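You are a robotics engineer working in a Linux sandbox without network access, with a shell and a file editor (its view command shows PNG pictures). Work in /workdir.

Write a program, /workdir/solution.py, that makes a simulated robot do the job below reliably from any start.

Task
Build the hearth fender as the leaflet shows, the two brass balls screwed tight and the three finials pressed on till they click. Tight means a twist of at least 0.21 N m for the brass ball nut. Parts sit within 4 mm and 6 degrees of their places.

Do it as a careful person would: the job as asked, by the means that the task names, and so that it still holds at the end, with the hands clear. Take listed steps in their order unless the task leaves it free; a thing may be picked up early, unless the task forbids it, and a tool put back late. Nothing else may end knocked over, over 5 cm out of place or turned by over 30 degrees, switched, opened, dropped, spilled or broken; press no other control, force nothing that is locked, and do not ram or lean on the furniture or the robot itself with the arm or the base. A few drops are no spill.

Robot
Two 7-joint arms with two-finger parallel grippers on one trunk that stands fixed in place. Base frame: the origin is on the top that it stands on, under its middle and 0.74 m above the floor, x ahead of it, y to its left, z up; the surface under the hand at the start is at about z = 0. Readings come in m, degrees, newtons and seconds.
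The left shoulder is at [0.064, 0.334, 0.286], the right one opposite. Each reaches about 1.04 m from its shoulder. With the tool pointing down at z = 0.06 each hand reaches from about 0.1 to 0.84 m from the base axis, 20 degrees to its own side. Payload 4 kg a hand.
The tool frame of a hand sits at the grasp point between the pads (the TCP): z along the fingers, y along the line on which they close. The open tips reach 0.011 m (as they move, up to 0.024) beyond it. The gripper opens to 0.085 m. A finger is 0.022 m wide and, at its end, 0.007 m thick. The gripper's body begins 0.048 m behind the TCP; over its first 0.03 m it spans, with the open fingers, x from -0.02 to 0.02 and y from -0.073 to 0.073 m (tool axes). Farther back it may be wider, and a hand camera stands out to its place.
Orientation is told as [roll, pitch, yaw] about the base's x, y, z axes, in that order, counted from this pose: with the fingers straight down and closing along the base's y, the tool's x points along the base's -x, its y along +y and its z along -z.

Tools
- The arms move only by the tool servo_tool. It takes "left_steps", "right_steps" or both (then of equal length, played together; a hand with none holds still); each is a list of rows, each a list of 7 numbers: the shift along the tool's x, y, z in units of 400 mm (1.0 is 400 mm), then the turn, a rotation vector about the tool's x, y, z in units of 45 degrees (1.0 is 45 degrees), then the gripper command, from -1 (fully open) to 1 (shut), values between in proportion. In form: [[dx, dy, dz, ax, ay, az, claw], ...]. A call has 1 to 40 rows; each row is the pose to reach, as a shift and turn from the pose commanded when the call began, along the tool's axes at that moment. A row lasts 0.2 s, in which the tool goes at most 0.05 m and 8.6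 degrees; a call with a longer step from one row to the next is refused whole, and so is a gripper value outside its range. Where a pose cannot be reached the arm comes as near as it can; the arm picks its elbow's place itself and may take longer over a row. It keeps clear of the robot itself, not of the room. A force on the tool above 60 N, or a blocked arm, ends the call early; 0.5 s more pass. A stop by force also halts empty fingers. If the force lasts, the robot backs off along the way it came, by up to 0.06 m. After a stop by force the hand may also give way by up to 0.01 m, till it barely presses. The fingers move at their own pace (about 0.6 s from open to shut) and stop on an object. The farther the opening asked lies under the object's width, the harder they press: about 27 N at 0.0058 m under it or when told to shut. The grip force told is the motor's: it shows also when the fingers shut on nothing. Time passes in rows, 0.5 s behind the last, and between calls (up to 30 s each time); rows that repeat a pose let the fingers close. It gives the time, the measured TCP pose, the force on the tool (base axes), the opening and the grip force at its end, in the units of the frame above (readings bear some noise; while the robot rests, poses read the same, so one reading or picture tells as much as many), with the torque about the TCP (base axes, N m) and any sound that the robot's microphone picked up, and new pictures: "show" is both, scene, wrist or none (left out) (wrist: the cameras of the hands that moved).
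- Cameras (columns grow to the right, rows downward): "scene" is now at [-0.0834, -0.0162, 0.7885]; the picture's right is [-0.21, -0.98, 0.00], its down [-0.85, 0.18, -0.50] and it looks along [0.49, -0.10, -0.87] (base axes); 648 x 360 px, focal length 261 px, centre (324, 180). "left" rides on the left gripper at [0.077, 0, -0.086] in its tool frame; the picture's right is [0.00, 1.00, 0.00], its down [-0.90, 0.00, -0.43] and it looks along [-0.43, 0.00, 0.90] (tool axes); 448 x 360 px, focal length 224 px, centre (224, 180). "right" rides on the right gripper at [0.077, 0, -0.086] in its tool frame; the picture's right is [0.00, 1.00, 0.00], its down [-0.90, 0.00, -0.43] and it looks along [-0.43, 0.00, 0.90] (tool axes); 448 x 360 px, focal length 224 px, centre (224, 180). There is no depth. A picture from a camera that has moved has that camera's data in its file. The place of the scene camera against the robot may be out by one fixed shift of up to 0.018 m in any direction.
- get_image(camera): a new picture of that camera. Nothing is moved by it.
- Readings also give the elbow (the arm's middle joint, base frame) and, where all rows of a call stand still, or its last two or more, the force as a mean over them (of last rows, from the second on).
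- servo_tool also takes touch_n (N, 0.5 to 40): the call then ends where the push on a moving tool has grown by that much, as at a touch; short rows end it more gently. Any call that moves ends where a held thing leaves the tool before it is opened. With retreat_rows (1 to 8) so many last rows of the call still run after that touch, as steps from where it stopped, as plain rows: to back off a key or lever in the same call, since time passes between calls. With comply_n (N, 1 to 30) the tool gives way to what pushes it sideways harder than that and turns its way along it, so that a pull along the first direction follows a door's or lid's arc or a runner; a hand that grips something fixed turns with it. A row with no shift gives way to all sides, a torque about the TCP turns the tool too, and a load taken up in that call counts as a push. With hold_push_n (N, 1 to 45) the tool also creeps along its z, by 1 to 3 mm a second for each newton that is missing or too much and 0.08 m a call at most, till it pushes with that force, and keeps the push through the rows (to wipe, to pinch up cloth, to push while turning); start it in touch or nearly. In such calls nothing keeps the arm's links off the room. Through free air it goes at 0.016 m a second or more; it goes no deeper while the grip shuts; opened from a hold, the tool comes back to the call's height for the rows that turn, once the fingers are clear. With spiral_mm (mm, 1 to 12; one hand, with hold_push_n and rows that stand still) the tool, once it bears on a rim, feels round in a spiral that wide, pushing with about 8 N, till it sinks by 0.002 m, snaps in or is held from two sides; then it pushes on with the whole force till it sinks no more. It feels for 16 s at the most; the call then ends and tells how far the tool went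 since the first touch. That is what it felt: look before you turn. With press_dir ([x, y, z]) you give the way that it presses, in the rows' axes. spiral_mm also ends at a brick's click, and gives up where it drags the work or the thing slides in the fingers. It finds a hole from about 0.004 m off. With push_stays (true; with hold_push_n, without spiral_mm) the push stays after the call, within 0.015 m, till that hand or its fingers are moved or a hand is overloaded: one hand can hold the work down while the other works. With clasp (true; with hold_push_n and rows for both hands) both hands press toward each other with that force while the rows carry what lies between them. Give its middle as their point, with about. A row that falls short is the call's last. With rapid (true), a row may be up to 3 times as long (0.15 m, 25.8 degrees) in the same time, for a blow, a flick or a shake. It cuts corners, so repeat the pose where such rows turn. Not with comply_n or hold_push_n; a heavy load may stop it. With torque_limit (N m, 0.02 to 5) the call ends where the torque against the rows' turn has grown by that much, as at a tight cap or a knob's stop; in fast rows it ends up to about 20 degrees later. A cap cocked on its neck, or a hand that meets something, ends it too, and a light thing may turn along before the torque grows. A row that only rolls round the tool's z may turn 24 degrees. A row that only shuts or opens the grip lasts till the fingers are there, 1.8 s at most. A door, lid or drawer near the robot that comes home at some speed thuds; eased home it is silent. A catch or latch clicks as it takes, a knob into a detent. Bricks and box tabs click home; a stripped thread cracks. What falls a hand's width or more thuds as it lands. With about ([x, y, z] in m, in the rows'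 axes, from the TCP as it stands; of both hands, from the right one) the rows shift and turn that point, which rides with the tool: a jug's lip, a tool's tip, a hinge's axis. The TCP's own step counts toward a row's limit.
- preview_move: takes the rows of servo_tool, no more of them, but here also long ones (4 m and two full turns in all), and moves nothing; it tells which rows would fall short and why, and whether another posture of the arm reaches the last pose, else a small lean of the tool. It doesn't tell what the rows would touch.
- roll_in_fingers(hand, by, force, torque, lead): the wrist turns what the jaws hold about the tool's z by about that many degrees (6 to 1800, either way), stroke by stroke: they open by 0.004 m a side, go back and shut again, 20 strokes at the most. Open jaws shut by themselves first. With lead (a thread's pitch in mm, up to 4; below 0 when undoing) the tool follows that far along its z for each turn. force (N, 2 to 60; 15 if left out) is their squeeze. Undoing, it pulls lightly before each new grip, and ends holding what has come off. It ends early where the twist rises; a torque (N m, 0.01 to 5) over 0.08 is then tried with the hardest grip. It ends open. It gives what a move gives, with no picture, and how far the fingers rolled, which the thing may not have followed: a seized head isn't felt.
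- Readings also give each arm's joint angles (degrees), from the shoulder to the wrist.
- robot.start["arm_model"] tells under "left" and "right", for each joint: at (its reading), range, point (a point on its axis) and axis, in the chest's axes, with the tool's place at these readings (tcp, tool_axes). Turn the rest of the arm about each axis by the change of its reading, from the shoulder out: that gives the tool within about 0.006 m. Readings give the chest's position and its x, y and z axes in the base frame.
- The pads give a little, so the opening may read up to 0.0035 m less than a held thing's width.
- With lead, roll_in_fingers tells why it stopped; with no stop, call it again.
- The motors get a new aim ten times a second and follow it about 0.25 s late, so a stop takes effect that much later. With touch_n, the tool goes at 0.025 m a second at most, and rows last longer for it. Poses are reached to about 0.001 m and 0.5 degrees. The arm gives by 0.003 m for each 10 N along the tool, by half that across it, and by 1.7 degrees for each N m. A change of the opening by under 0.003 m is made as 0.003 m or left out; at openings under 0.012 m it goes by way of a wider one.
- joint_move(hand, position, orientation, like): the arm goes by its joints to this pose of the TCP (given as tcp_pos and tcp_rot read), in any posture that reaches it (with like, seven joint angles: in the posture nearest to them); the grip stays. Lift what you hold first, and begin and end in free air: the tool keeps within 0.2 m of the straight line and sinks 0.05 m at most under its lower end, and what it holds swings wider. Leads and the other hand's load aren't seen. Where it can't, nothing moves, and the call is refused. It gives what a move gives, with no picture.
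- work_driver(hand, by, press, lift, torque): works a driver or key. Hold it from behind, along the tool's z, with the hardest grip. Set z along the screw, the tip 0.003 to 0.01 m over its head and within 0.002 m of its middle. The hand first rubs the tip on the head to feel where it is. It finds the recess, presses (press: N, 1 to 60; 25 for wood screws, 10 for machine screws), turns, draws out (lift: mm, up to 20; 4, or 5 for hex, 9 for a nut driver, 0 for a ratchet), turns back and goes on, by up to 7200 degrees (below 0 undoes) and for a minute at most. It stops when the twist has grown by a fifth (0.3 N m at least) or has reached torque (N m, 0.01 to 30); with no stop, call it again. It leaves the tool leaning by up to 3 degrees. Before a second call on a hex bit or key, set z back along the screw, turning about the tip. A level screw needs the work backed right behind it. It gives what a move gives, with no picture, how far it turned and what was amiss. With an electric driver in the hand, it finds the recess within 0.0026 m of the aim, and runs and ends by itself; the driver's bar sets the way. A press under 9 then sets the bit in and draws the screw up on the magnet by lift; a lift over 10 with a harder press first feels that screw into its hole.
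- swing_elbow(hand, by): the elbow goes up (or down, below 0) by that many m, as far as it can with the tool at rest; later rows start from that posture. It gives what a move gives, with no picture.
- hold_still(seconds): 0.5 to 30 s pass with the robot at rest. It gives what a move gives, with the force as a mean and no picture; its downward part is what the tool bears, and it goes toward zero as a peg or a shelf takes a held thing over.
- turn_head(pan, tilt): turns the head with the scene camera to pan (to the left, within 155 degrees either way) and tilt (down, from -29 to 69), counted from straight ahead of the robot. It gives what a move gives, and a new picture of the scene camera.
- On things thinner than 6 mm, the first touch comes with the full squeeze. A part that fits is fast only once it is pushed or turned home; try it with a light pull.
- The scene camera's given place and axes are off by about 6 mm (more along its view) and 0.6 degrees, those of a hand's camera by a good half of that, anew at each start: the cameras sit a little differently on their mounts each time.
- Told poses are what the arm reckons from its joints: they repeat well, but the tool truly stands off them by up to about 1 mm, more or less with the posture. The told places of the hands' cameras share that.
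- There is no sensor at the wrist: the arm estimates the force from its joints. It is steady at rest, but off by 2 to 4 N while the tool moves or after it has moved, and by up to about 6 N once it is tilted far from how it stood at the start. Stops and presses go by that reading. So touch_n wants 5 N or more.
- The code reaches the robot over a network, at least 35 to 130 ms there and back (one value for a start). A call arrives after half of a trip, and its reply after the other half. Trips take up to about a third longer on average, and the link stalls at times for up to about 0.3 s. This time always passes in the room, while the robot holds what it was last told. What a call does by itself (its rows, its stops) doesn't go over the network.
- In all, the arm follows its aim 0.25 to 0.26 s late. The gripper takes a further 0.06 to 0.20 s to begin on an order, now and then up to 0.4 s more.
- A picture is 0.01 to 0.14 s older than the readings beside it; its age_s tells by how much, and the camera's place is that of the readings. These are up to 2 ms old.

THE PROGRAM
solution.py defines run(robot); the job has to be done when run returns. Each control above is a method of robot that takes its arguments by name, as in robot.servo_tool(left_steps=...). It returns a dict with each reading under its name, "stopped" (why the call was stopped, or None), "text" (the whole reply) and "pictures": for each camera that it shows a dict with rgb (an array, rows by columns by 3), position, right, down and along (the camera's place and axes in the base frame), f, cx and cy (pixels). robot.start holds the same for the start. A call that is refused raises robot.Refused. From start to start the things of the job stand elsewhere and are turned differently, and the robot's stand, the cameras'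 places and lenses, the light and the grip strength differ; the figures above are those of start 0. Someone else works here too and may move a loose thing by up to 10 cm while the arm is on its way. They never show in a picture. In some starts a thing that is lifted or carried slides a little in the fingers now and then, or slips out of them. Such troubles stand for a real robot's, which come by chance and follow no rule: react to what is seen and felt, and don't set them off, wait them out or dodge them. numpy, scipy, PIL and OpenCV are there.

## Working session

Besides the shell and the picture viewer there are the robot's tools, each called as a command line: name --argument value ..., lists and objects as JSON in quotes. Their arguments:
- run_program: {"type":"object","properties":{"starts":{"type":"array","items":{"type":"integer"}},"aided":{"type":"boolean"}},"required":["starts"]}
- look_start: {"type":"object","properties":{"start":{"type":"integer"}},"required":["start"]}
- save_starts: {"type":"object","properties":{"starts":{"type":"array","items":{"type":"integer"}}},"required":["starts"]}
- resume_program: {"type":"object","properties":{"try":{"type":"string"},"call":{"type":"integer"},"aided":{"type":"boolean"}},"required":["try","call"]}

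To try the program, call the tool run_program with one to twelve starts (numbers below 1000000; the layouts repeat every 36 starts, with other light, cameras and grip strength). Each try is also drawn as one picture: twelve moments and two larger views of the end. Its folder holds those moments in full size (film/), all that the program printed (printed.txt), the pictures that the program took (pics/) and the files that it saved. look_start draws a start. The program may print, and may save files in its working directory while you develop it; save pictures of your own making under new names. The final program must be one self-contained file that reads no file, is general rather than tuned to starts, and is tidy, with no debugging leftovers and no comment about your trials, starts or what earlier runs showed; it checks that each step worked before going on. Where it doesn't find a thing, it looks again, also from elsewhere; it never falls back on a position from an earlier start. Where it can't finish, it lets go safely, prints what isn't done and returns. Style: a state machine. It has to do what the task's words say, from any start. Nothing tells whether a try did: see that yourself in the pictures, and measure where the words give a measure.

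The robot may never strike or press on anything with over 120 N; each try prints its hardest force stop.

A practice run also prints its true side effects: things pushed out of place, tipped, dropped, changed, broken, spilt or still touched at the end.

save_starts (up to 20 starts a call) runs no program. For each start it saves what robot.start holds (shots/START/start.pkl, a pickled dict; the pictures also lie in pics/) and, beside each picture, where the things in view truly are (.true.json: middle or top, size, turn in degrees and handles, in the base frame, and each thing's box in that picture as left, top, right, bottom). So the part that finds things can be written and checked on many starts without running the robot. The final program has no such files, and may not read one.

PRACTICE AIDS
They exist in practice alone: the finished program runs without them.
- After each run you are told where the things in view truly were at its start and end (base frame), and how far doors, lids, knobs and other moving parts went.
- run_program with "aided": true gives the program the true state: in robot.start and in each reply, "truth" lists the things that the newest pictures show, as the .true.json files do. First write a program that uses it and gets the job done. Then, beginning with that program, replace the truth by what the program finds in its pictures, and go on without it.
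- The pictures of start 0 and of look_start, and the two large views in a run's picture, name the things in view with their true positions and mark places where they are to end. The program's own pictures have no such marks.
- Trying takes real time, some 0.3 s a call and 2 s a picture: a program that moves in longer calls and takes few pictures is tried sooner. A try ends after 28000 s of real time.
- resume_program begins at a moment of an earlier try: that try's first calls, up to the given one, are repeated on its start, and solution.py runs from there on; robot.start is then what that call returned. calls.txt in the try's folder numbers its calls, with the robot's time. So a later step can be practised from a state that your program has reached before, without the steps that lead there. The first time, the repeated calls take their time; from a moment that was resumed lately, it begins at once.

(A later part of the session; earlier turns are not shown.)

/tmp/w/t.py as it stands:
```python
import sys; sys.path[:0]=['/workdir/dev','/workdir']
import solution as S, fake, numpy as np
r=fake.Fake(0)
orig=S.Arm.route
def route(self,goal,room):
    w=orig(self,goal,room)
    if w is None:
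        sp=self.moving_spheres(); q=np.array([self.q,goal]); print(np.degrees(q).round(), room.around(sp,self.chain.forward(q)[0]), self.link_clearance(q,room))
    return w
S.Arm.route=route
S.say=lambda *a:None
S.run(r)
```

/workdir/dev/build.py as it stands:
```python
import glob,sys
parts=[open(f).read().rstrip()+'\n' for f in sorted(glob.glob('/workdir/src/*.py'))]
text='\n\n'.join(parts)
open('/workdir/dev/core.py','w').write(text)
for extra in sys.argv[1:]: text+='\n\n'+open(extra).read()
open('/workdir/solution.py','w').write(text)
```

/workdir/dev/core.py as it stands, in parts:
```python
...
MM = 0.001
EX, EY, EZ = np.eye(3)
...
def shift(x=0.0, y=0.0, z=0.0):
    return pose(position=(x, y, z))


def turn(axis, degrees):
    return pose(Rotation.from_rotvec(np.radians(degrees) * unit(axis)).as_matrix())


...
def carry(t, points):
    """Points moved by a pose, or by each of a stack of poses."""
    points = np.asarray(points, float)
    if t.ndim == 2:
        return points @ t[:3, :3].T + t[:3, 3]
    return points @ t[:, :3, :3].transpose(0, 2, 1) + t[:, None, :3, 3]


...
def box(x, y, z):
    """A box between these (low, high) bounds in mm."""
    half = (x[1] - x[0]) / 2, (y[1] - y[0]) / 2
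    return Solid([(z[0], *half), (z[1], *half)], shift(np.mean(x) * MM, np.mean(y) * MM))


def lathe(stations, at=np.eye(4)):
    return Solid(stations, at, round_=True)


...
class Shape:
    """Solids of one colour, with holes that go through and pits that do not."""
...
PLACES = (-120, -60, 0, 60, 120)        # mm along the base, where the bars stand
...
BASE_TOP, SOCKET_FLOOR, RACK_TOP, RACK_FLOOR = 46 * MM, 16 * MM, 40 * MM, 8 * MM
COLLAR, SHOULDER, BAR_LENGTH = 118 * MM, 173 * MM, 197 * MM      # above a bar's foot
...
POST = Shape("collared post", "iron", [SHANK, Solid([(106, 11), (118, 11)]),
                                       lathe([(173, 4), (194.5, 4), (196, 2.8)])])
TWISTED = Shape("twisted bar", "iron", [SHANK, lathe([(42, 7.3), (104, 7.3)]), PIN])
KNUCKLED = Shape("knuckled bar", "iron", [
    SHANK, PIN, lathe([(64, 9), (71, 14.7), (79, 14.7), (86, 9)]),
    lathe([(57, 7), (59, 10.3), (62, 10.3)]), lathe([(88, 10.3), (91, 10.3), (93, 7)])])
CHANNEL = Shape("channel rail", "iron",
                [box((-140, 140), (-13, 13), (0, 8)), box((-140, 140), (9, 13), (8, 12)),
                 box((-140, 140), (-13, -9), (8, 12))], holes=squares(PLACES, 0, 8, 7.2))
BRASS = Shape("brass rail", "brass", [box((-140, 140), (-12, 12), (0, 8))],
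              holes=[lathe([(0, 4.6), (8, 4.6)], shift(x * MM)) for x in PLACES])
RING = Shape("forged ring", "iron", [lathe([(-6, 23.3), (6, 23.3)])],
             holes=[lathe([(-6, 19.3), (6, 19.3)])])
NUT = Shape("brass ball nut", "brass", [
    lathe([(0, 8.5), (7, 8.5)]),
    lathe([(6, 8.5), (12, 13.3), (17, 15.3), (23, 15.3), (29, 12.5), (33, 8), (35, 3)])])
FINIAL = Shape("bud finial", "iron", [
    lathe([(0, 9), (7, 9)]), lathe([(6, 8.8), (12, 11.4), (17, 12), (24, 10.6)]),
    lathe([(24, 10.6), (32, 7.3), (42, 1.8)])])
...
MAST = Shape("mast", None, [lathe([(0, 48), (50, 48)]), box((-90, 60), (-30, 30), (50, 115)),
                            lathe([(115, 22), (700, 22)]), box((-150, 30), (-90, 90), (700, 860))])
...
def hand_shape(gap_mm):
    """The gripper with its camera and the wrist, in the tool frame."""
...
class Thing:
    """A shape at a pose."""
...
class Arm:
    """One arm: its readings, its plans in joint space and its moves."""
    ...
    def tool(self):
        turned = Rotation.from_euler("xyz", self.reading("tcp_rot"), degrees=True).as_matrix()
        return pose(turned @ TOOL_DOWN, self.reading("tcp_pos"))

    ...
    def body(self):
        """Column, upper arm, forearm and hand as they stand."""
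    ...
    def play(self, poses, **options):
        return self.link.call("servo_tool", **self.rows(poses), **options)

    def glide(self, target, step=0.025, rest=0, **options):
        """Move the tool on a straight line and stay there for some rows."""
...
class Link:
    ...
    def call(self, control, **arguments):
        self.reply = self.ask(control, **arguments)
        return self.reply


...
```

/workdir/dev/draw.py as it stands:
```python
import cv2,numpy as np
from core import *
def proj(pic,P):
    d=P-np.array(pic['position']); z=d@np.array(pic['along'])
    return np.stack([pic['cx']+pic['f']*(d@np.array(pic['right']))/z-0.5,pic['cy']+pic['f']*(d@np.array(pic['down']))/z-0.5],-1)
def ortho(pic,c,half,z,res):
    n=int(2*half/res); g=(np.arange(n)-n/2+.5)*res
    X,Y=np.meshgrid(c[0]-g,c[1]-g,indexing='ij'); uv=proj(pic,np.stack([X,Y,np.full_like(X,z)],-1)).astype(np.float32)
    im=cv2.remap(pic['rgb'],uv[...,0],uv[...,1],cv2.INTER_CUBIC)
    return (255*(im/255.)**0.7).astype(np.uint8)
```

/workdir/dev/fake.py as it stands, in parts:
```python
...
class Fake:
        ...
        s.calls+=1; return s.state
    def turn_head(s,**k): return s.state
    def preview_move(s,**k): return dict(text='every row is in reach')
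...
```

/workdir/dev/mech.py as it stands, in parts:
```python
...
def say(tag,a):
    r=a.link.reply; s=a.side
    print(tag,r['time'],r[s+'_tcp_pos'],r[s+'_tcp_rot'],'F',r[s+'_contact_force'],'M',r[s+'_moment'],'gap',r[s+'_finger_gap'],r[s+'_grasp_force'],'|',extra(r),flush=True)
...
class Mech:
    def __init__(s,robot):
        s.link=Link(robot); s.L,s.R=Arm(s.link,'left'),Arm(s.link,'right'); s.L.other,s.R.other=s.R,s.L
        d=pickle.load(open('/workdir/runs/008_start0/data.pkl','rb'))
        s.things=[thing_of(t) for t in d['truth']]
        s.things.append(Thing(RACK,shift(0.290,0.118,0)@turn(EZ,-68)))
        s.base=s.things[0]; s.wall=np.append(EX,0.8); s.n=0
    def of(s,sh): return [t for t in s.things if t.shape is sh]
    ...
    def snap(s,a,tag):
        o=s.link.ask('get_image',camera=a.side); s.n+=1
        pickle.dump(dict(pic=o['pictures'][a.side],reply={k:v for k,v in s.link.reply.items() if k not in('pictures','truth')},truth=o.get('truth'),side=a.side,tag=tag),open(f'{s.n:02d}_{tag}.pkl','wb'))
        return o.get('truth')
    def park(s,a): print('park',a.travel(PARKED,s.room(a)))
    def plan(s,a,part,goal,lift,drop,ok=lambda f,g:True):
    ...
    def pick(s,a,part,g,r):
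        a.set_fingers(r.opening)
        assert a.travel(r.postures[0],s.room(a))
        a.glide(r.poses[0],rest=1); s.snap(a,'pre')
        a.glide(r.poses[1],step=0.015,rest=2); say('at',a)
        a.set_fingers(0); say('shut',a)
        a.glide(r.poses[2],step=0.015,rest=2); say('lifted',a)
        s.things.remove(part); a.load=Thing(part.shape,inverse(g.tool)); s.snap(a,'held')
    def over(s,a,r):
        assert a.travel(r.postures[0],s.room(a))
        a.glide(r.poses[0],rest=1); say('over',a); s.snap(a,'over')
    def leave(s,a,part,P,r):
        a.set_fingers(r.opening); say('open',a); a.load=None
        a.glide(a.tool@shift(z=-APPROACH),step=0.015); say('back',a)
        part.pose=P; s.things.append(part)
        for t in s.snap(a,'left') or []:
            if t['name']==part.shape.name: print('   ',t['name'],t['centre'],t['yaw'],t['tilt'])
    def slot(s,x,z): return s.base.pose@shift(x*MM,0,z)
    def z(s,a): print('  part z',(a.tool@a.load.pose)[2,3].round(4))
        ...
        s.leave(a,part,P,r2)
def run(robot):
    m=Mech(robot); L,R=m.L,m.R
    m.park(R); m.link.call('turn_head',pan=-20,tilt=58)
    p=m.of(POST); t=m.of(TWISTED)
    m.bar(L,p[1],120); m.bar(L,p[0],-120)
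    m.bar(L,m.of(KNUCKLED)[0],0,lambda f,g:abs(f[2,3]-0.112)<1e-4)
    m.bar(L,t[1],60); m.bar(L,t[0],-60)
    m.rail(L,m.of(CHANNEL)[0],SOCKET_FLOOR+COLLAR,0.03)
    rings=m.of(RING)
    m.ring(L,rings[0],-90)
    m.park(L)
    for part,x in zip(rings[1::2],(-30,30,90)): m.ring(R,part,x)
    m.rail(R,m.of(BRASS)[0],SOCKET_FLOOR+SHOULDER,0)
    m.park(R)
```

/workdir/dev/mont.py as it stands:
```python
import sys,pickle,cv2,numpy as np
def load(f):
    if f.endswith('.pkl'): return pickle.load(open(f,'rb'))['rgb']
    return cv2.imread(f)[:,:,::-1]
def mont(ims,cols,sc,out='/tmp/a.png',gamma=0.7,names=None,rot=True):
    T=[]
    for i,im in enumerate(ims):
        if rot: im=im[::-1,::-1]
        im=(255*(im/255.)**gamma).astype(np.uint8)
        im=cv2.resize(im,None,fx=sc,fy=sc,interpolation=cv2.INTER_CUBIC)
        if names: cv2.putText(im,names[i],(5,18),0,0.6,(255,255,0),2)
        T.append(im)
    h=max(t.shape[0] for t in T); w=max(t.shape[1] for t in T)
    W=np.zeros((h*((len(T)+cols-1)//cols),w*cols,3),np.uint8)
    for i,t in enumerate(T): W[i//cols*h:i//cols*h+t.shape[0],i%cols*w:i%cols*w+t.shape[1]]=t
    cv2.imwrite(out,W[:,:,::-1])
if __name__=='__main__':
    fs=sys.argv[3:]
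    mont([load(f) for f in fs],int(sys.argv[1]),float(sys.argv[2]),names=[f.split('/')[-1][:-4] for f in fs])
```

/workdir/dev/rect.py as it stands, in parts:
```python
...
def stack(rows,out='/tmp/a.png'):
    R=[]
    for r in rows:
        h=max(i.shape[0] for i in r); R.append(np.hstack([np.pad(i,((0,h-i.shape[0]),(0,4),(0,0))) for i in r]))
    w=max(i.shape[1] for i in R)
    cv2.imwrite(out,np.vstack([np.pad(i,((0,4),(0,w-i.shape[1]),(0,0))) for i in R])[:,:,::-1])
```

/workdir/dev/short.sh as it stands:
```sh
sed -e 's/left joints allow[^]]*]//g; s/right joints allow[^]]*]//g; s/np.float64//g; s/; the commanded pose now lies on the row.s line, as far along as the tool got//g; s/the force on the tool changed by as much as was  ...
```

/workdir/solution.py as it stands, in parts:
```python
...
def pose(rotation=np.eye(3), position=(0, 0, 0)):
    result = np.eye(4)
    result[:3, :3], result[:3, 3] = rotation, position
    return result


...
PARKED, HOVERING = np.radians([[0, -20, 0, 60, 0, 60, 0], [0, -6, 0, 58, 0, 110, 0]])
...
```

View /tmp/a.png

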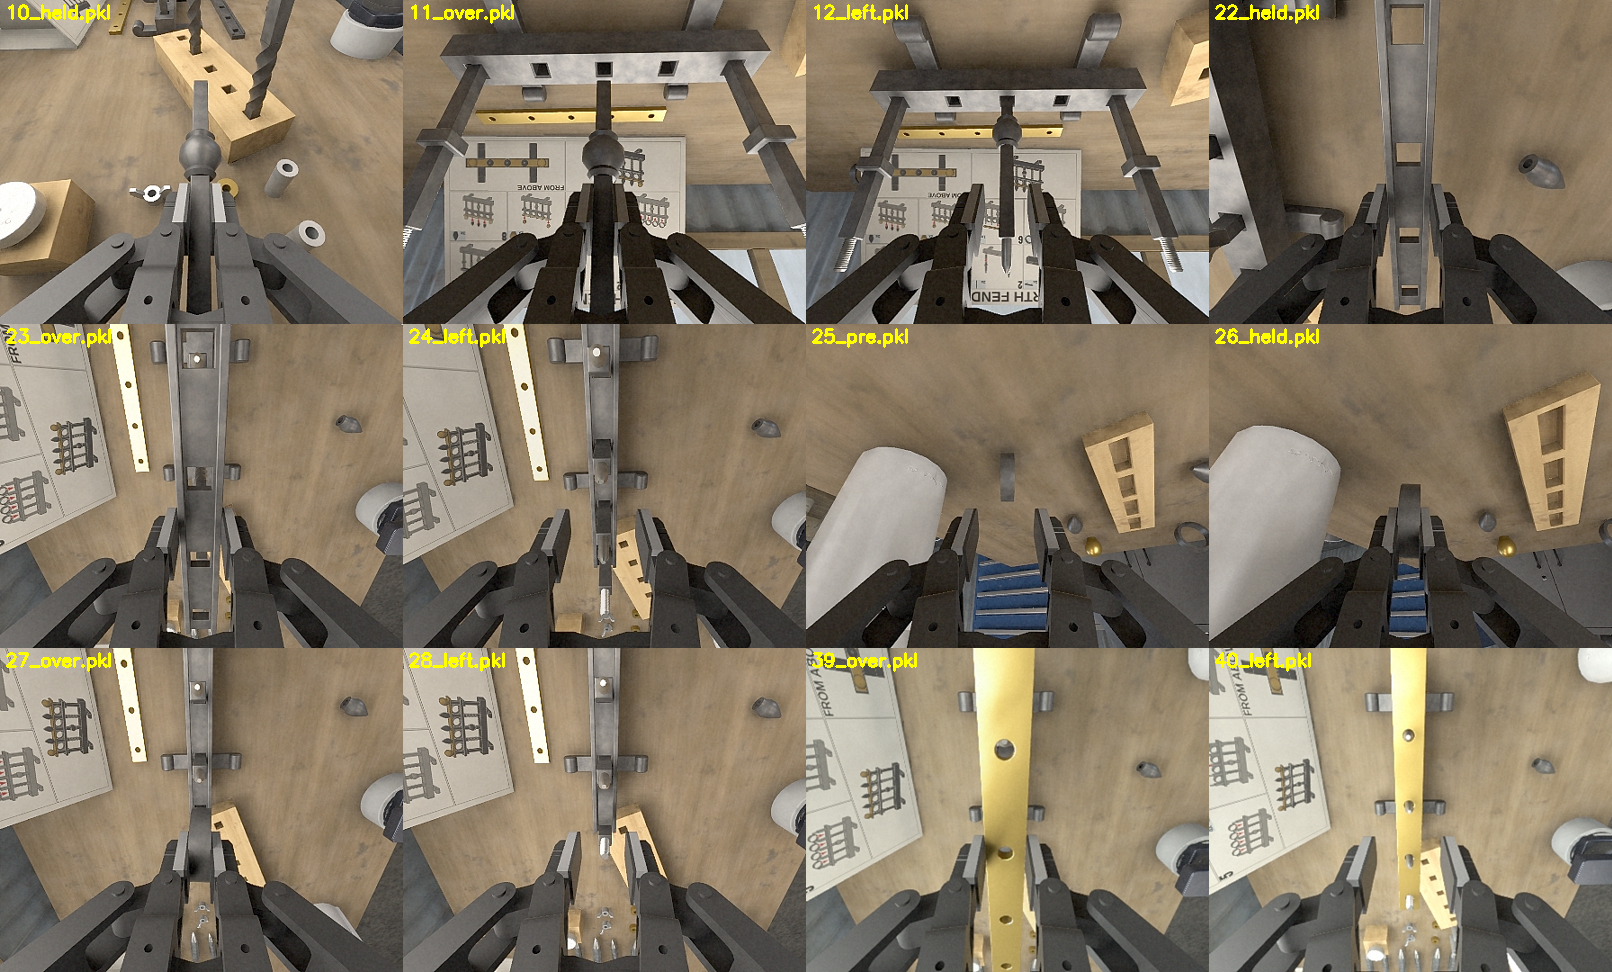

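```bash
cd /workdir && tail -3 runs/012_start0/calls.txt && python3 - <<'EOF'
p='/workdir/dev/mech.py'
s=open(p).read()
s=s[:s.index("def run(robot):")]
s=s.replace("def __init__(s,robot):\n","def __init__(s,robot):\n        if 'arm_model' not in robot.start: robot.start['arm_model']=pickle.load(open('/workdir/shots/0/start.pkl','rb'))['arm_model']\n")
s+='''def built(m):
    p=m.of(POST); t=m.of(TWISTED)
    for part,x in zip((p[0],t[0],m.of(KNUCKLED)[0],t[1],p[1]),PLACES): part.pose=m.slot(x,SOCKET_FLOOR)
    m.of(CHANNEL)[0].pose=m.slot(0,SOCKET_FLOOR+COLLAR); m.of(BRASS)[0].pose=m.slot(0,SOCKET_FLOOR+SHOULDER+MM)
    r=m.of(RING)
    for part,x in zip((r[0],r[1],r[3]),(-90,-30,30)): part.pose=m.slot(x,0.165)@turn(EX,90)
def nut(m,a,part,x):
    g,P,r1,r2=m.plan(a,part,m.slot(x,0.198),0.05,0.04,lambda f,g:f[2,2]<-0.99)
    m.pick(a,part,g,r1); m.over(a,r2)
    a.glide(r2.poses[1],step=0.002,touch_n=6); say('touch',a); m.z(a); m.snap(a,'touch')
    a.play([a.tool]*3,hold_push_n=8,spiral_mm=3); say('spiral',a); m.z(a)
    for k in range(5):
        o=m.link.call('roll_in_fingers',hand=a.side,by=1080,force=30,torque=0.35,lead=1.25); say('roll',a); m.z(a)
        for t in m.snap(a,'rolled') or []:
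            if t['name']==part.shape.name and t['centre'][2]>0.1: print('   ',t)
        if 'twist' in o['text'] or 'torque' in o['text'].split('moment')[-1]: break
    m.leave(a,part,P,r2)
def finial(m,a,part,x,ok):
    g,P,r1,r2=m.plan(a,part,m.slot(x,0.198),0.05,0.04,ok)
    m.pick(a,part,g,r1); m.over(a,r2)
    a.glide(shift(z=-0.003)@r2.poses[1],step=0.002,touch_n=6); say('touch',a); m.z(a); m.snap(a,'touch')
    for f in(10,20,30,40):
        o=a.play([a.tool]*6,hold_push_n=f,press_dir=(-a.tool[2,:3]).tolist()); say('push%d'%f,a); m.z(a)
        if 'click' in o['text']: break
    m.snap(a,'pushed')
    m.leave(a,part,P,r2)
def run(robot):
    m=Mech(robot); L,R=m.L,m.R; built(m)
    nut(m,R,m.of(NUT)[0],120)
    f=m.of(FINIAL)
    finial(m,R,f[1],60,lambda f,g:True)
    m.park(R)
'''
open(p,'w').write(s)
EOF
python3 dev/build.py dev/mech.py; cd /tmp/w; sed -i 's/    def turn_head/    def roll_in_fingers(s,**k): return dict(s.state,text="twist")\n    def turn_head/' /workdir/dev/fake.py;  python3 t.py 2>&1 | grep -v "foot\|part z" | sh /workdir/dev/short.sh | head -30
```

```text
178 332.4 s servo_tool
179 332.5 s get_image
180 339.3 s joint_move
plan brass ball nut ((0.74), (0.0), (0.0), array([0.    , 0.    , 0.0334]), (0.01), 0.055, 0.047)
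plan bud finial None
Traceback (most recent call last):
  File "/tmp/w/t.py", line 12, in <module>
    S.run(r)
    ~~~~~^^^
  File "/workdir/solution.py", line 819, in run
    finial(m,R,f[1],60,lambda f,g:True)
    ~~~~~~^^^^^^^^^^^^^^^^^^^^^^^^^^^^^
  File "/workdir/solution.py", line 807, in finial
    g,P,r1,r2=m.plan(a,part,m.slot(x,0.198),0.05,0.04,ok)
    ^^^^^^^^^
TypeError: cannot unpack non-iterable NoneType object
```

```bash
cd /tmp/w; cat > t3.py <<'EOF'
import sys; sys.path[:0]=['/workdir/dev','/workdir']
import solution as S, fake, numpy as np
from solution import *
r=fake.Fake(0); r.put('left',PARKED); r.put('right',PARKED); r.start=r.state
m=Mech(r); built(m)
for f in m.of(FINIAL):
  for a in (m.L,m.R):
    print(f.pose[:3,3].round(3),f.pose[:3,2].round(2),a.side,end=' '); m.plan(a,f,m.slot(60,.198),.05,.04)
EOF
python3 t3.py | sh /workdir/dev/short.sh; cd /workdir/dev;  python3 -c "
from draw import *
import pickle
d=pickle.load(open('../runs/008_start0/data.pkl','rb'))
ims=[ortho(d['shots'][k]['pic'],c,0.05,0.012,0.0004) for k,c in ((2,(0.115,-0.156)),(6,(0.343,-0.474)),(7,(0.192,-0.531)))]
cv2.imwrite('/tmp/a.png',np.hstack(ims)[:,:,::-1])
"
```

```text
[ 0.134 -0.165  0.012] [-0.9   0.44  0.02] left plan bud finial None
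[ 0.134 -0.165  0.012] [-0.9   0.44  0.02] right plan bud finial None
[ 0.358 -0.489  0.012] [-0.72  0.69  0.02] left plan bud finial None
[ 0.358 -0.489  0.012] [-0.72  0.69  0.02] right plan bud finial None
[ 0.187 -0.551  0.012] [0.24 0.97 0.02] left plan bud finial ((3.74), (44.0), (45.0), array([-0.0142,  0.    ,  0.0249]), (0.006806595608066159), 0.048, 0.04)
[ 0.187 -0.551  0.012] [0.24 0.97 0.02] right plan bud finial None
```

View /tmp/a.png

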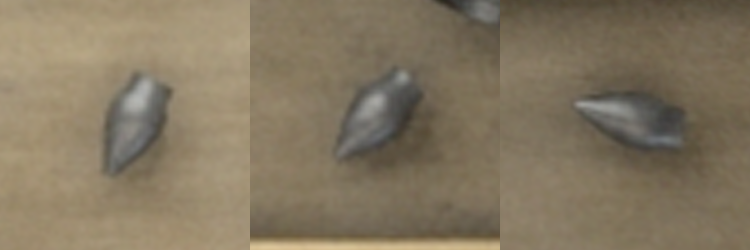

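```bash
cd /workdir && python3 - <<'EOF'
p='/workdir/dev/mech.py'
s=open(p).read()
s=s.replace("""    finial(m,R,f[1],60,lambda f,g:True)
    m.park(R)
""","""    m.park(R)
    finial(m,L,f[2],-60,lambda f,g:True)
    m.park(L)
""")
open(p,'w').write(s)
EOF
python3 dev/build.py dev/mech.py; cd /tmp/w; sed -i 's/^S.run(r)/r.put("left",S.PARKED); r.put("right",S.PARKED); r.start=r.state; S.run(r)/' t.py; python3 t.py 2>&1 | grep -v "foot\|part z" | sh /workdir/dev/short.sh | head -30
```

```text
plan brass ball nut ((0.67), (0.0), (0.0), array([0.    , 0.    , 0.0334]), (0.01), 0.055, 0.047)
park True
plan bud finial ((3.69), (44.0), (45.0), array([-0.0142,  0.    ,  0.0249]), (0.006806595608066159), 0.048, 0.04)
park True
```

resume_program --try "012_start0" --call 180 --aided true

```text
start 0: the program ran to its end; ended at 617 s after 48 calls; force stops 0; side effects: jig nut was pushed out of place; picture: runs/013_start0/film.png
truly, at the start (base frame, m): fender base middle [0.354, -0.172, 0.023], turned -91.0 degrees; collared post middle [0.272, 0.162, 0.106], turned -68.0 degrees; twisted bar middle [0.254, 0.207, 0.106], turned -68.0 degrees; knuckled bar middle [0.319, 0.31, 0.013], turned -32.0 degrees; twisted bar middle [0.308, 0.073, 0.106], turned -68.0 degrees; collared post middle [0.29, 0.118, 0.106], turned -68.0 degrees; channel rail middle [0.233, -0.183, 0.006], turned -84.0 degrees; brass rail middle [0.461, -0.224, 0.004], turned -90.0 degrees; forged ring middle [0.173, -0.366, 0.023], turned -121.0 degrees; forged ring middle [0.345, -0.652, 0.023], turned -22.0 degrees; forged ring middle [0.58, -0.498, 0.023], turned -2.0 degrees; forged ring middle [0.392, -0.513, 0.023], turned -112.0 degrees; bud finial middle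 [0.115, -0.156, 0.012], turned -26.0 degrees; bud finial middle [0.343, -0.474, 0.012], turned -44.0 degrees; brass ball nut middle [0.391, -0.551, 0.018], turned -96.0 degrees; ring block middle [0.27, -0.485, 0.008], turned -90.0 degrees
truly, at the end (base frame, m): fender base middle [0.354, -0.172, 0.023], turned -91.0 degrees; collared post middle [0.355, -0.052, 0.114], turned -91.0 degrees; twisted bar middle [0.355, -0.112, 0.114], turned -91.0 degrees; knuckled bar middle [0.354, -0.172, 0.114], turned -1.0 degrees; twisted bar middle [0.353, -0.232, 0.114], turned -1.0 degrees; collared post middle [0.352, -0.292, 0.114], turned 177.0 degrees; channel rail middle [0.354, -0.172, 0.14], turned -91.0 degrees; brass rail middle [0.354, -0.171, 0.194], turned 89.0 degrees; forged ring middle [0.354, -0.082, 0.165], turned 89.0 degrees; forged ring middle [0.354, -0.142, 0.165], turned -91.0 degrees; forged ring middle [0.58, -0.498, 0.023], turned -2.0 degrees; forged ring middle [0.353, -0.201, 0.165], turned -91.0 degrees; brass ball nut middle [0.195, -0.644, 0.018], turned 106.0 degrees; bud finial middle [0.115, -0.156, 0.012], turned -26.0 degrees; bud finial middle [0.343, -0.474, 0.012], turned -44.0 degrees; bud finial middle [0.355, -0.112, 0.219], turned 83.0 degrees
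.2313] [-0.6, -0.2, 78.8] F [0.4, -1.0, -1.5] M [0.12, 0.0, -0.24] gap 0.0463 0.1 | fingers rolled: 525.0 / strokes: 5 / stopped: the twist at the wrist rose to the torque asked for
  part z 0.1979
    {'name': 'brass ball nut', 'centre': [0.353, -0.292, 0.215], 'size': [0.031, 0.031, 0.035], 'yaw': -114.0, 'tilt': 0, 'foot_top_z': [0.198, 0.233]}
open 564.7 [0.3521, -0.2923, 0.2313] [-0.6, -0.2, 78.8] F [0.4, -1.0, -1.6] M [0.12, 0.0, -0.24] gap 0.0463 0.1 | 
back 566.3 [0.351, -0.2921, 0.3011] [-0.7, -0.2, 78.8] F [0.7, 1.2, -1.3] M [-0.21, 0.1, -0.11] gap 0.0463 0.0 | 
    brass ball nut [0.353, -0.292, 0.215] -114.0 0
park True
plan bud finial (np.float64(3.69), np.float64(44.0), np.float64(45.0), array([-0.0142,  0.    ,  0.0249]), np.float64(0.006806595608066159), 0.048, 0.04)
at 583.0 [0.1922, -0.5272, 0.0261] [-0.1, 43.7, 76.0] F [-0.8, 0.0, -2.2] M [-0.07, 0.16, 0.16] gap 0.048 0.1 | 
shut 584.4 [0.1924, -0.5272, 0.0261] [-0.1, 43.7, 76.0] F [-1.1, -0.2, -2.0] M [-0.01, 0.11, 0.18] gap 0.0237 27.1 | 
lifted 586.1 [0.1932, -0.5273, 0.0767] [-0.1, 44.3, 76.1] F [-1.8, -0.4, -2.8] M [-0.17, 0.06, 0.23] gap 0.0237 26.5 | 
over 596.6 [0.3559, -0.0973, 0.2625] [0.3, -44.9, -91.2] F [-2.8, -1.0, -3.3] M [-0.09, -0.2, 0.38] gap 0.0237 27.1 | 
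touch 601.9 [0.3555, -0.0979, 0.2249] [-0.6, -45.2, -90.6] F [-2.2, -1.0, -0.9] M [-0.08, -0.14, 0.4] gap 0.0237 26.8 | stopped in row 22 (left hand): the force on the tool changed by as much as was asked; the commanded pose now lies on the row's line, as far along as the tool got
  part z 0.2001
push10 603.7 [0.3566, -0.0985, 0.2242] [0.0, -45.8, -91.0] F [-2.4, -1.5, 9.5] M [-0.11, -0.2, 0.39] gap 0.0237 26.8 | 
  part z 0.1995
push20 605.5 [0.357, -0.0987, 0.2224] [0.2, -46.4, -91.2] F [-2.9, 0.2, 19.1] M [-0.26, -0.06, 0.36] gap 0.0237 26.8 | heard: snap
  part z 0.1979
push30 607.3 [0.3572, -0.0986, 0.2206] [0.1, -46.6, -91.2] F [-4.8, 2.8, 29.6] M [-0.34, 0.08, 0.43] gap 0.0239 26.2 | 
  part z 0.1961
push40 609.0 [0.3572, -0.0985, 0.2205] [0.3, -47.0, -91.4] F [-4.9, 3.9, 38.0] M [-0.4, 0.13, 0.4] gap 0.0239 26.8 | 
  part z 0.1961
open 611.4 [0.3569, -0.0983, 0.2206] [0.2, -47.0, -91.4] F [-2.4, 0.3, -1.8] M [-0.21, -0.15, 0.36] gap 0.0405 0.0 | 
back 613.0 [0.356, -0.0472, 0.2455] [-0.3, -45.3, -90.5] F [-0.7, -0.5, -3.7] M [-0.31, 0.07, 0.02] gap 0.0405 0.0 | 
    bud finial [0.115, -0.156, 0.012] -26.0 89
    bud finial [0.343, -0.474, 0.012] -44.0 89
    bud finial [0.355, -0.112, 0.219] 83.0 0
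park True
```

```bash
cd /workdir; sh dev/short.sh runs/013_start0/printed.txt | head -22 | cut -c1-250;  python3 - <<'EOF'
import sys,glob,pickle; sys.path.insert(0,'/workdir/dev')
from mont import mont
fs=sorted(glob.glob('/workdir/runs/013_start0/*.pkl'))
fs=fs[:5]+fs[-7:]
mont([pickle.load(open(f,'rb'))['pic']['rgb'] for f in fs],4,0.9,names=[f.split('/')[-1] for f in fs],rot=False)
EOF
```

```text
plan brass ball nut ((0.67), (0.0), (0.0), array([0.    , 0.    , 0.0334]), (0.01), 0.055, 0.047)
at 350.2 [0.3907, -0.5509, 0.0337] [-0.1, -0.2, -96.0] F [3.1, 1.2, -0.2] M [-0.08, 0.56, 0.07] gap 0.0547 0.0 | 
shut 351.6 [0.3909, -0.5509, 0.0338] [-0.1, -0.2, -96.0] F [3.7, 1.1, -0.3] M [-0.04, 0.54, 0.05] gap 0.0308 26.6 | 
lifted 353.3 [0.3907, -0.5511, 0.0837] [0.0, 0.3, -96.0] F [1.7, 0.8, -2.3] M [-0.13, 0.41, 0.08] gap 0.0308 26.4 | 
over 357.0 [0.3519, -0.2918, 0.2717] [0.2, -0.1, -90.7] F [1.1, -0.5, -3.0] M [0.23, 0.16, -0.11] gap 0.0308 26.9 | 
touch 361.4 [0.3517, -0.2921, 0.2393] [0.1, -0.1, -90.7] F [0.2, 1.4, 0.0] M [-0.04, 0.24, -0.03] gap 0.0308 26.6 | stopped in row 19 (right hand): TOUCH
  part z 0.2059
spiral 378.6 [0.352, -0.2946, 0.2384] [0.5, 0.3, -92.1] F [1.1, 0.0, 4.4] M [0.28, 0.16, -0.01] gap 0.0308 27.0 | the right tool went since the first touch: [0.0001, -0.0024, -0.0007]
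  part z 0.205
roll 444.6 [0.3518, -0.2923, 0.2354] [0.5, -0.6, 28.9] F [1.9, 0.4, -1.4] M [0.02, 0.27, -0.07] gap 0.0461 0.1 | fingers rolled: 960.0 / strokes: 6
  part z 0.202
    {'name': 'brass ball nut', 'centre': [0.352, -0.292, 0.219], 'size': [0.031, 0.031, 0.035], 'yaw': 28.0, 'tilt': 0, 'foot_top_z': [0.202, 0.237]}
roll 506.5 [0.3537, -0.2911, 0.2327] [0.4, -0.6, 28.7] F [1.9, 1.3, 0.2] M [-0.08, 0.37, -0.03] gap 0.0461 0.1 | fingers rolled: 720.0 / strokes: 5
  part z 0.1993
    {'name': 'brass ball nut', 'centre': [0.352, -0.292, 0.217], 'size': [0.031, 0.031, 0.035], 'yaw': 28.0, 'tilt': 0, 'foot_top_z': [0.199, 0.234]}
roll 563.7 [0.3521, -0.2923, 0.2313] [-0.6, -0.2, 78.8] F [0.4, -1.0, -1.5] M [0.12, 0.0, -0.24] gap 0.0463 0.1 | fingers rolled: 525.0 / strokes: 5 / stopped: the twist at the wrist rose to the torque asked for
  part z 0.1979
    {'name': 'brass ball nut', 'centre': [0.353, -0.292, 0.215], 'size': [0.031, 0.031, 0.035], 'yaw': -114.0, 'tilt': 0, 'foot_top_z': [0.198, 0.233]}
open 564.7 [0.3521, -0.2923, 0.2313] [-0.6, -0.2, 78.8] F [0.4, -1.0, -1.6] M [0.12, 0.0, -0.24] gap 0.0463 0.1 | 
back 566.3 [0.351, -0.2921, 0.3011] [-0.7, -0.2, 78.8] F [0.7, 1.2, -1.3] M [-0.21, 0.1, -0.11] gap 0.0463 0.0 | 
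    brass ball nut [0.353, -0.292, 0.215] -114.0 0
park True
```

View /tmp/a.png

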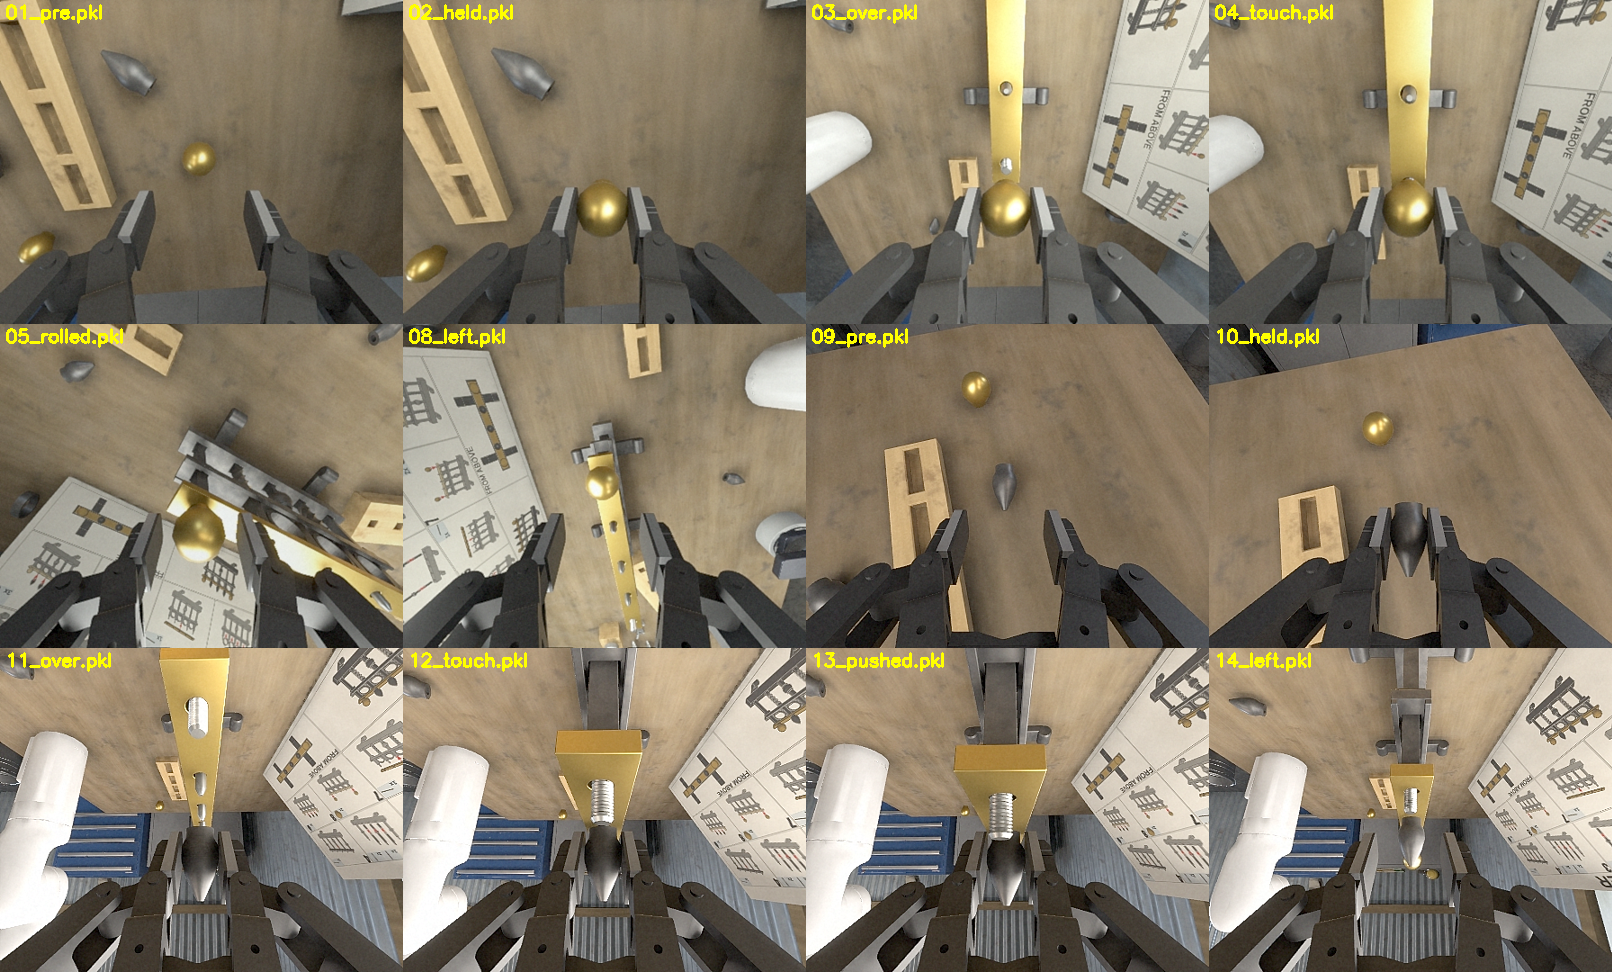

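```bash
cd /workdir
cd dev && cat > /tmp/w/t4.py <<'EOF'
import sys; sys.path[:0]=['/workdir/dev']
from draw import *
import pickle,glob
rows=[]
for f in sorted(glob.glob('/workdir/runs/00[89]_*/data.pkl')):
    d=pickle.load(open(f,'rb')); out=[]
    for cam in('scene','left','right'):
        v=[]
        for s in d['shots']:
            if s['cam']!=cam: continue
            im=cv2.GaussianBlur(s['pic']['rgb'].astype(np.float32),(0,0),0.7); L=np.log(im+6)
            c1=L[...,0]-L[...,2]; c2=L[...,1]-(L[...,0]+L[...,2])/2
            h,e=np.histogram(c1,np.arange(0.25,1.0,0.01)); h=ndimage.gaussian_filter1d(h.astype(float),3); m=e[h.argmax()]
            sel=np.abs(c1-m)<0.12
            hn,en=np.histogram(c1[im.mean(-1)>40],np.arange(-0.3,0.28,0.01)); 
            v.append((m,np.median(c2[sel]),np.median(im.mean(-1)[sel]),np.std(c1[sel]),en[ndimage.gaussian_filter1d(hn.astype(float),2).argmax()]))
        v=np.array(v)
        if len(v): out.append('%s c1 %.2f-%.2f c2 %.2f l %3.0f-%3.0f n %.2f'%(cam[0],v[:,0].min(),v[:,0].max(),np.median(v[:,1]),v[:,2].min(),v[:,2].max(),np.median(v[:,4])))
    print(f.split('/')[-2][4:].ljust(8),' | '.join(out))
EOF
python3 /tmp/w/t4.py
```

```text
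start0   s c1 0.47-0.47 c2 0.06 l  87- 91 n -0.08 | l c1 0.48-0.49 c2 0.05 l  96-103 n 0.07 | r c1 0.43-0.44 c2 0.07 l  58-100 n 0.02
start13  s c1 0.42-0.42 c2 0.06 l 105-142 n -0.08 | l c1 0.37-0.41 c2 0.04 l  63-187 n 0.00 | r c1 0.39-0.43 c2 0.04 l  48-144 n 0.08
start5   s c1 0.46-0.46 c2 0.06 l  65- 65 n 0.08 | l c1 0.53-0.54 c2 0.05 l  45-122 n 0.13 | r c1 0.48-0.50 c2 0.05 l  52- 80 n 0.04
start17  s c1 0.42-0.43 c2 0.05 l  93-102 n -0.13 | l c1 0.60-0.61 c2 0.05 l  94-106 n 0.20 | r c1 0.41-0.42 c2 0.06 l  68-106 n 0.01
start19  s c1 0.51-0.51 c2 0.09 l  64- 79 n 0.10 | l c1 0.63-0.64 c2 0.09 l  42- 99 n 0.20 | r c1 0.47-0.49 c2 0.08 l  59-100 n 0.14
start21  s c1 0.55-0.56 c2 0.05 l  81- 81 n 0.11 | l c1 0.25-0.58 c2 0.06 l  67-112 n 0.14 | r c1 0.53-0.54 c2 0.06 l  47- 83 n 0.07
start23  s c1 0.51-0.51 c2 0.05 l  87-109 n 0.00 | l c1 0.43-0.44 c2 0.05 l  49-132 n 0.04 | r c1 0.44-0.47 c2 0.04 l  47-113 n 0.11
start26  s c1 0.25-0.58 c2 0.03 l  54-109 n 0.08 | l c1 0.51-0.51 c2 0.05 l  75-111 n 0.15 | r c1 0.47-0.51 c2 0.05 l  43-115 n 0.11
start28  s c1 0.43-0.44 c2 0.06 l 103-105 n -0.07 | l c1 0.49-0.51 c2 0.05 l  74-126 n 0.15 | r c1 0.25-0.59 c2 0.06 l  34-106 n 0.08
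start29  s c1 0.47-0.47 c2 0.06 l  95-103 n 0.04 | l c1 0.44-0.45 c2 0.06 l  91-112 n 0.04 | r c1 0.41-0.42 c2 0.06 l  67-107 n 0.01
start30  s c1 0.41-0.42 c2 0.06 l 109-119 n -0.08 | l c1 0.39-0.40 c2 0.05 l 115-149 n -0.01 | r c1 0.39-0.39 c2 0.05 l  68-108 n -0.02
start32  s c1 0.25-0.25 c2 0.12 l  48- 62 n 0.11 | l c1 0.25-0.52 c2 0.05 l  48-130 n 0.06 | r c1 0.46-0.49 c2 0.04 l  63- 90 n 0.10
start33  s c1 0.40-0.41 c2 0.04 l  60- 84 n -0.02 | l c1 0.35-0.38 c2 0.05 l  46-163 n 0.00 | r c1 0.39-0.43 c2 0.04 l  47-110 n 0.08
start6   s c1 0.45-0.47 c2 0.08 l  61- 65 n 0.11 | l c1 0.56-0.62 c2 0.05 l  50-156 n 0.22 | r c1 0.47-0.51 c2 0.07 l  34- 46 n 0.12
start9   s c1 0.51-0.52 c2 0.06 l 111-113 n 0.11 | l c1 0.47-0.49 c2 0.06 l  62-159 n 0.09 | r c1 0.48-0.50 c2 0.06 l  62-105 n 0.08
```

```bash
cd /workdir && cat > src/c1_pictures.py <<'EOF'
# ----------------------------------------------------------------------------- pictures

def lookup(image, uv, outside=0.0):
    """Values of an image at (column, row) places of any shape."""
    flat = np.nan_to_num(uv.reshape(-1, 2)).astype(np.float32)
    padded = np.resize(flat, (-(-max(len(flat), 1) // 512), 512, 2))
    values = cv2.remap(image, padded, None, cv2.INTER_LINEAR, borderValue=(outside,) * 4)
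    return values.reshape(-1, *image.shape[2:])[:len(flat)].reshape(*uv.shape[:-1], *image.shape[2:])


def ramp(values, low, high):
    return np.clip((values - low) / (high - low), 0, 1)


class Camera:
    """What is learnt about one camera: how it sits off its told place, and the bench's colour in it."""

    def __init__(self):
        self.error = np.eye(4)
        self.samples = []

    def learn(self, picture):
        patch = np.stack(np.meshgrid(np.arange(0.08, 0.42, 0.008), np.arange(-0.3, 0.4, 0.008), 0), -1)
        uv = picture.project(patch.reshape(-1, 3))
        colours = lookup(cv2.blur(picture.rgb, (3, 3)), uv[picture.shows(uv)])
        self.samples.append(np.log(colours + 1.0))

    def bench_colour(self):
        logs = np.vstack(self.samples)
        warmth = logs[:, 0] - logs[:, 2]
        counts, edges = np.histogram(warmth, np.arange(0.2, 1.0, 0.01))
        usual = edges[ndimage.gaussian_filter1d(counts.astype(float), 3).argmax()]
        near = logs[np.abs(warmth - usual) < 0.1]
        return np.exp(np.median(near - near.mean(1, keepdims=True), 0)).astype(np.float32)


class Picture:
    """A picture with its camera's pose, and the robot's own parts masked out."""

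    def __init__(self, data, camera, robot_parts):
        self.camera, self.rgb, self.focal = camera, np.asarray(data["rgb"], np.float32), data["f"]
        self.centre = np.array([data["cx"], data["cy"]]) - 0.5
        axes = np.column_stack([data["right"], data["down"], data["along"]])
        self.told = pose(Rotation.from_matrix(axes).as_matrix(), data["position"])
        self.robot_parts = robot_parts
        self.develop()

    def develop(self):
        """Take up the camera's newest calibration."""
        self.pose = self.told @ self.camera.error
        self.eye = self.pose[:3, 3]
        self.clear = 1 - self.silhouette(self.robot_parts, 2)
        self.clear[[0, 1, -2, -1]] = self.clear[:, [0, 1, -2, -1]] = 0

    def local(self, points):
        return (points - self.eye) @ self.pose[:3, :3]

    def project(self, points):
        local = self.local(points)
        return np.where(local[..., 2:] > 0.01, self.centre + self.focal * local[..., :2]
                        / np.maximum(local[..., 2:], 0.01), -1e3)

    def rays(self, uv):
        return np.concatenate([(uv - self.centre) / self.focal, np.ones_like(uv[..., :1])], -1) @ self.pose[:3, :3].T

    def shows(self, uv):
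        return lookup(self.clear, uv) > 0.99

    def silhouette(self, things, grow=0):
        mask = np.zeros(self.rgb.shape[:2], np.uint8)
        for thing in things:
            for solid in thing.shape.solids:
                local = self.local(carry(thing.pose, solid.vertices))
                ahead, behind = local[local[:, 2] > 0.012], local[local[:, 2] <= 0.012]
                if not len(ahead):
                    continue
                share = (ahead[:, None, 2:] - 0.012) / (ahead[:, None, 2:] - behind[:, 2:])
                local = np.vstack([ahead, (ahead[:, None] + share * (behind - ahead[:, None])).reshape(-1, 3)])
                uv = self.centre + self.focal * local[:, :2] / local[:, 2:]
                cv2.fillConvexPoly(mask, cv2.convexHull(np.int32(uv * 8)), 1, shift=3)
        return cv2.dilate(mask, np.ones((2 * grow + 1,) * 2, np.uint8)).astype(np.float32)

    @functools.cached_property
    def colour(self):
        """Brightness, warmth and yellowness, the last two against the bench's."""
        balanced = cv2.GaussianBlur(self.rgb, (0, 0), 0.6) / self.camera.bench_colour()
        red, green, blue = np.log(balanced + 5).transpose(2, 0, 1)
        return np.dstack([(red + green + blue) / 3, red - blue, green - (red + blue) / 2])
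EOF
python3 dev/build.py; cat > dev/data.py <<'EOF'
import sys; sys.path[:0]=['/workdir/dev']
import pickle,glob
from core import *
from mont import mont
class L0:
    def __init__(s,r): s.reply=r
def load(run):
    d=pickle.load(open(glob.glob(f'/workdir/runs/00[89]_start{run}/data.pkl')[0],'rb'))
    link=L0(d['start']); A=Arm(link,'left'),Arm(link,'right'); cams={k:Camera() for k in('left','right','scene')}; pics=[]
    for s in d['shots']:
        link.reply=s['reply']
        parts=A[0].body()+A[1].body()+[Thing(MAST if s['cam']!='scene' else Shape('m',None,MAST.solids[:3]),np.eye(4))]
        for a in A:
            if a.side==s['cam']: parts=[p for p in parts if not(p.shape.name=='hand' and np.allclose(p.pose,a.tool))]+[Thing(Shape('f',None,hand_shape(round(a.gap/MM)).solids[6:]+hand_shape(85).solids[:2]),a.tool)]
        p=Picture(s['pic'],cams[s['cam']],parts); p.camera.learn(p); p.name=s['cam']; pics.append(p)
    return d,pics,cams
def grey(v,lo,hi): return np.dstack([np.uint8(255*ramp(v,lo,hi))]*3)
EOF
cat > /tmp/w/t5.py <<'EOF'
import sys; sys.path[:0]=['/workdir/dev']
from data import *
ims=[]
for run,k in((6,3),(32,12),(13,8),(33,0)):
    d,pics,cams=load(run); p=pics[k]; c=p.colour
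    rgb=np.uint8(255*(p.rgb/255)**0.6); e=cv2.Canny(np.uint8(p.clear*255),10,100)>0; rgb[e]=(255,0,0)
    w=c[...,1]; t=np.uint8(255*np.dstack([ramp(w,0,0.6),ramp(c[...,2],0,0.3),ramp(-w,0,0.5)]))
    x=(slice(None),slice(100,548)) if p.name=='scene' else slice(None)
    ims+=[rgb[x],t[x]]
mont(ims,4,0.9,gamma=1,rot=False)
EOF
python3 /tmp/w/t5.py
```

```text
(no output)
```

View /tmp/a.png

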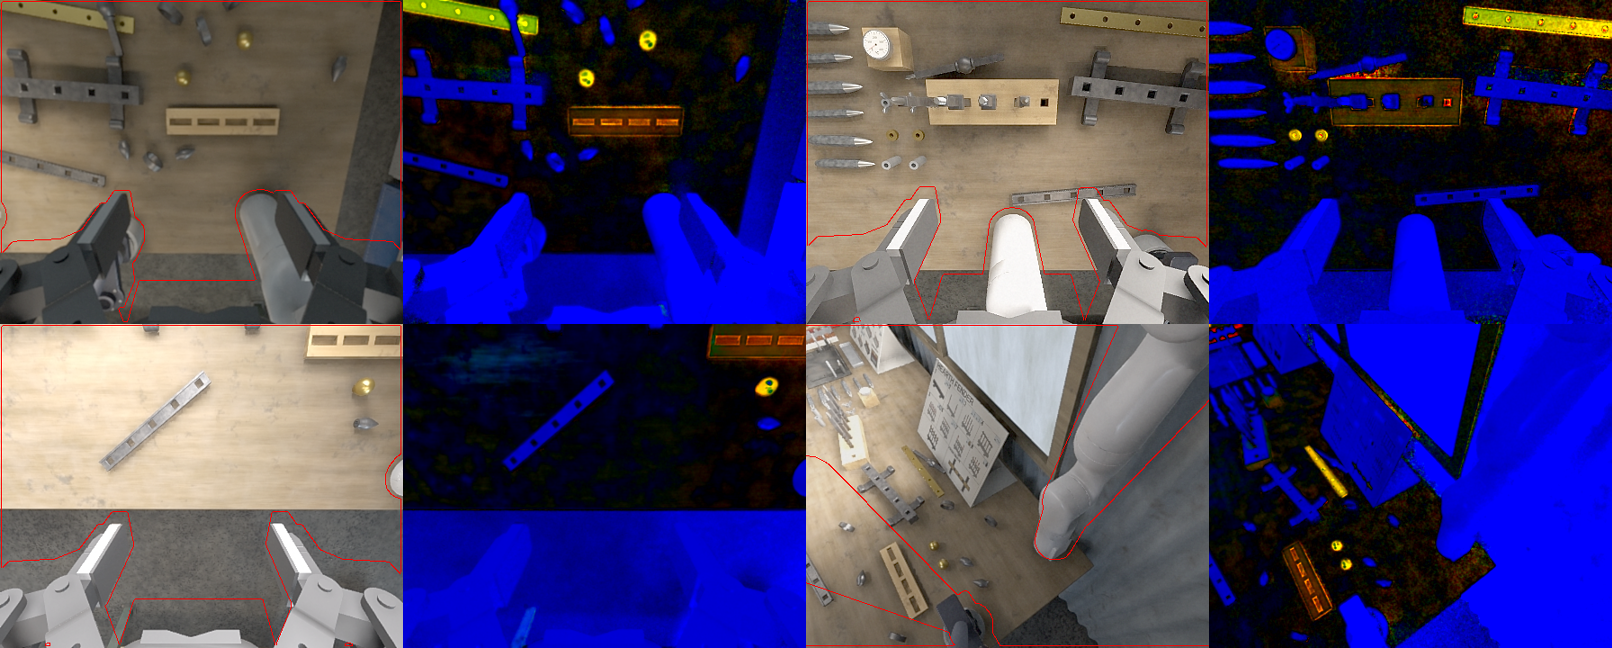

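```bash
cd /workdir && cat > /tmp/w/t6.py <<'EOF'
import sys; sys.path[:0]=['/workdir/dev']
from data import *
ims=[]
M=Shape('m',None,[lathe([(0, 48), (50, 48)]), box((-90, 60), (-30, 30), (50, 115)),lathe([(115,18),(700,18)],shift(x=float(sys.argv[1])))])
for run,k in((0,2),(0,15),(0,16),(0,0),(0,1),(33,0)):
    d,pics,cams=load(run); p=pics[k]
    if p.name=='scene': print(p.eye.round(3))
    rgb=np.uint8(255*(p.rgb/255)**0.6); e=cv2.Canny(np.uint8(p.silhouette([Thing(M,np.eye(4))])*255),10,100)>0; rgb[e]=(255,0,0)
    x=(slice(None),slice(100,548)) if p.name=='scene' else slice(None)
    ims+=[rgb[x]]
mont(ims,3,0.9,gamma=1,rot=False)
EOF
python3 /tmp/w/t6.py -0.07
```

```text
[-0.093 -0.047  0.792]
[-0.086  0.035  0.792]
[-0.093 -0.047  0.792]
```

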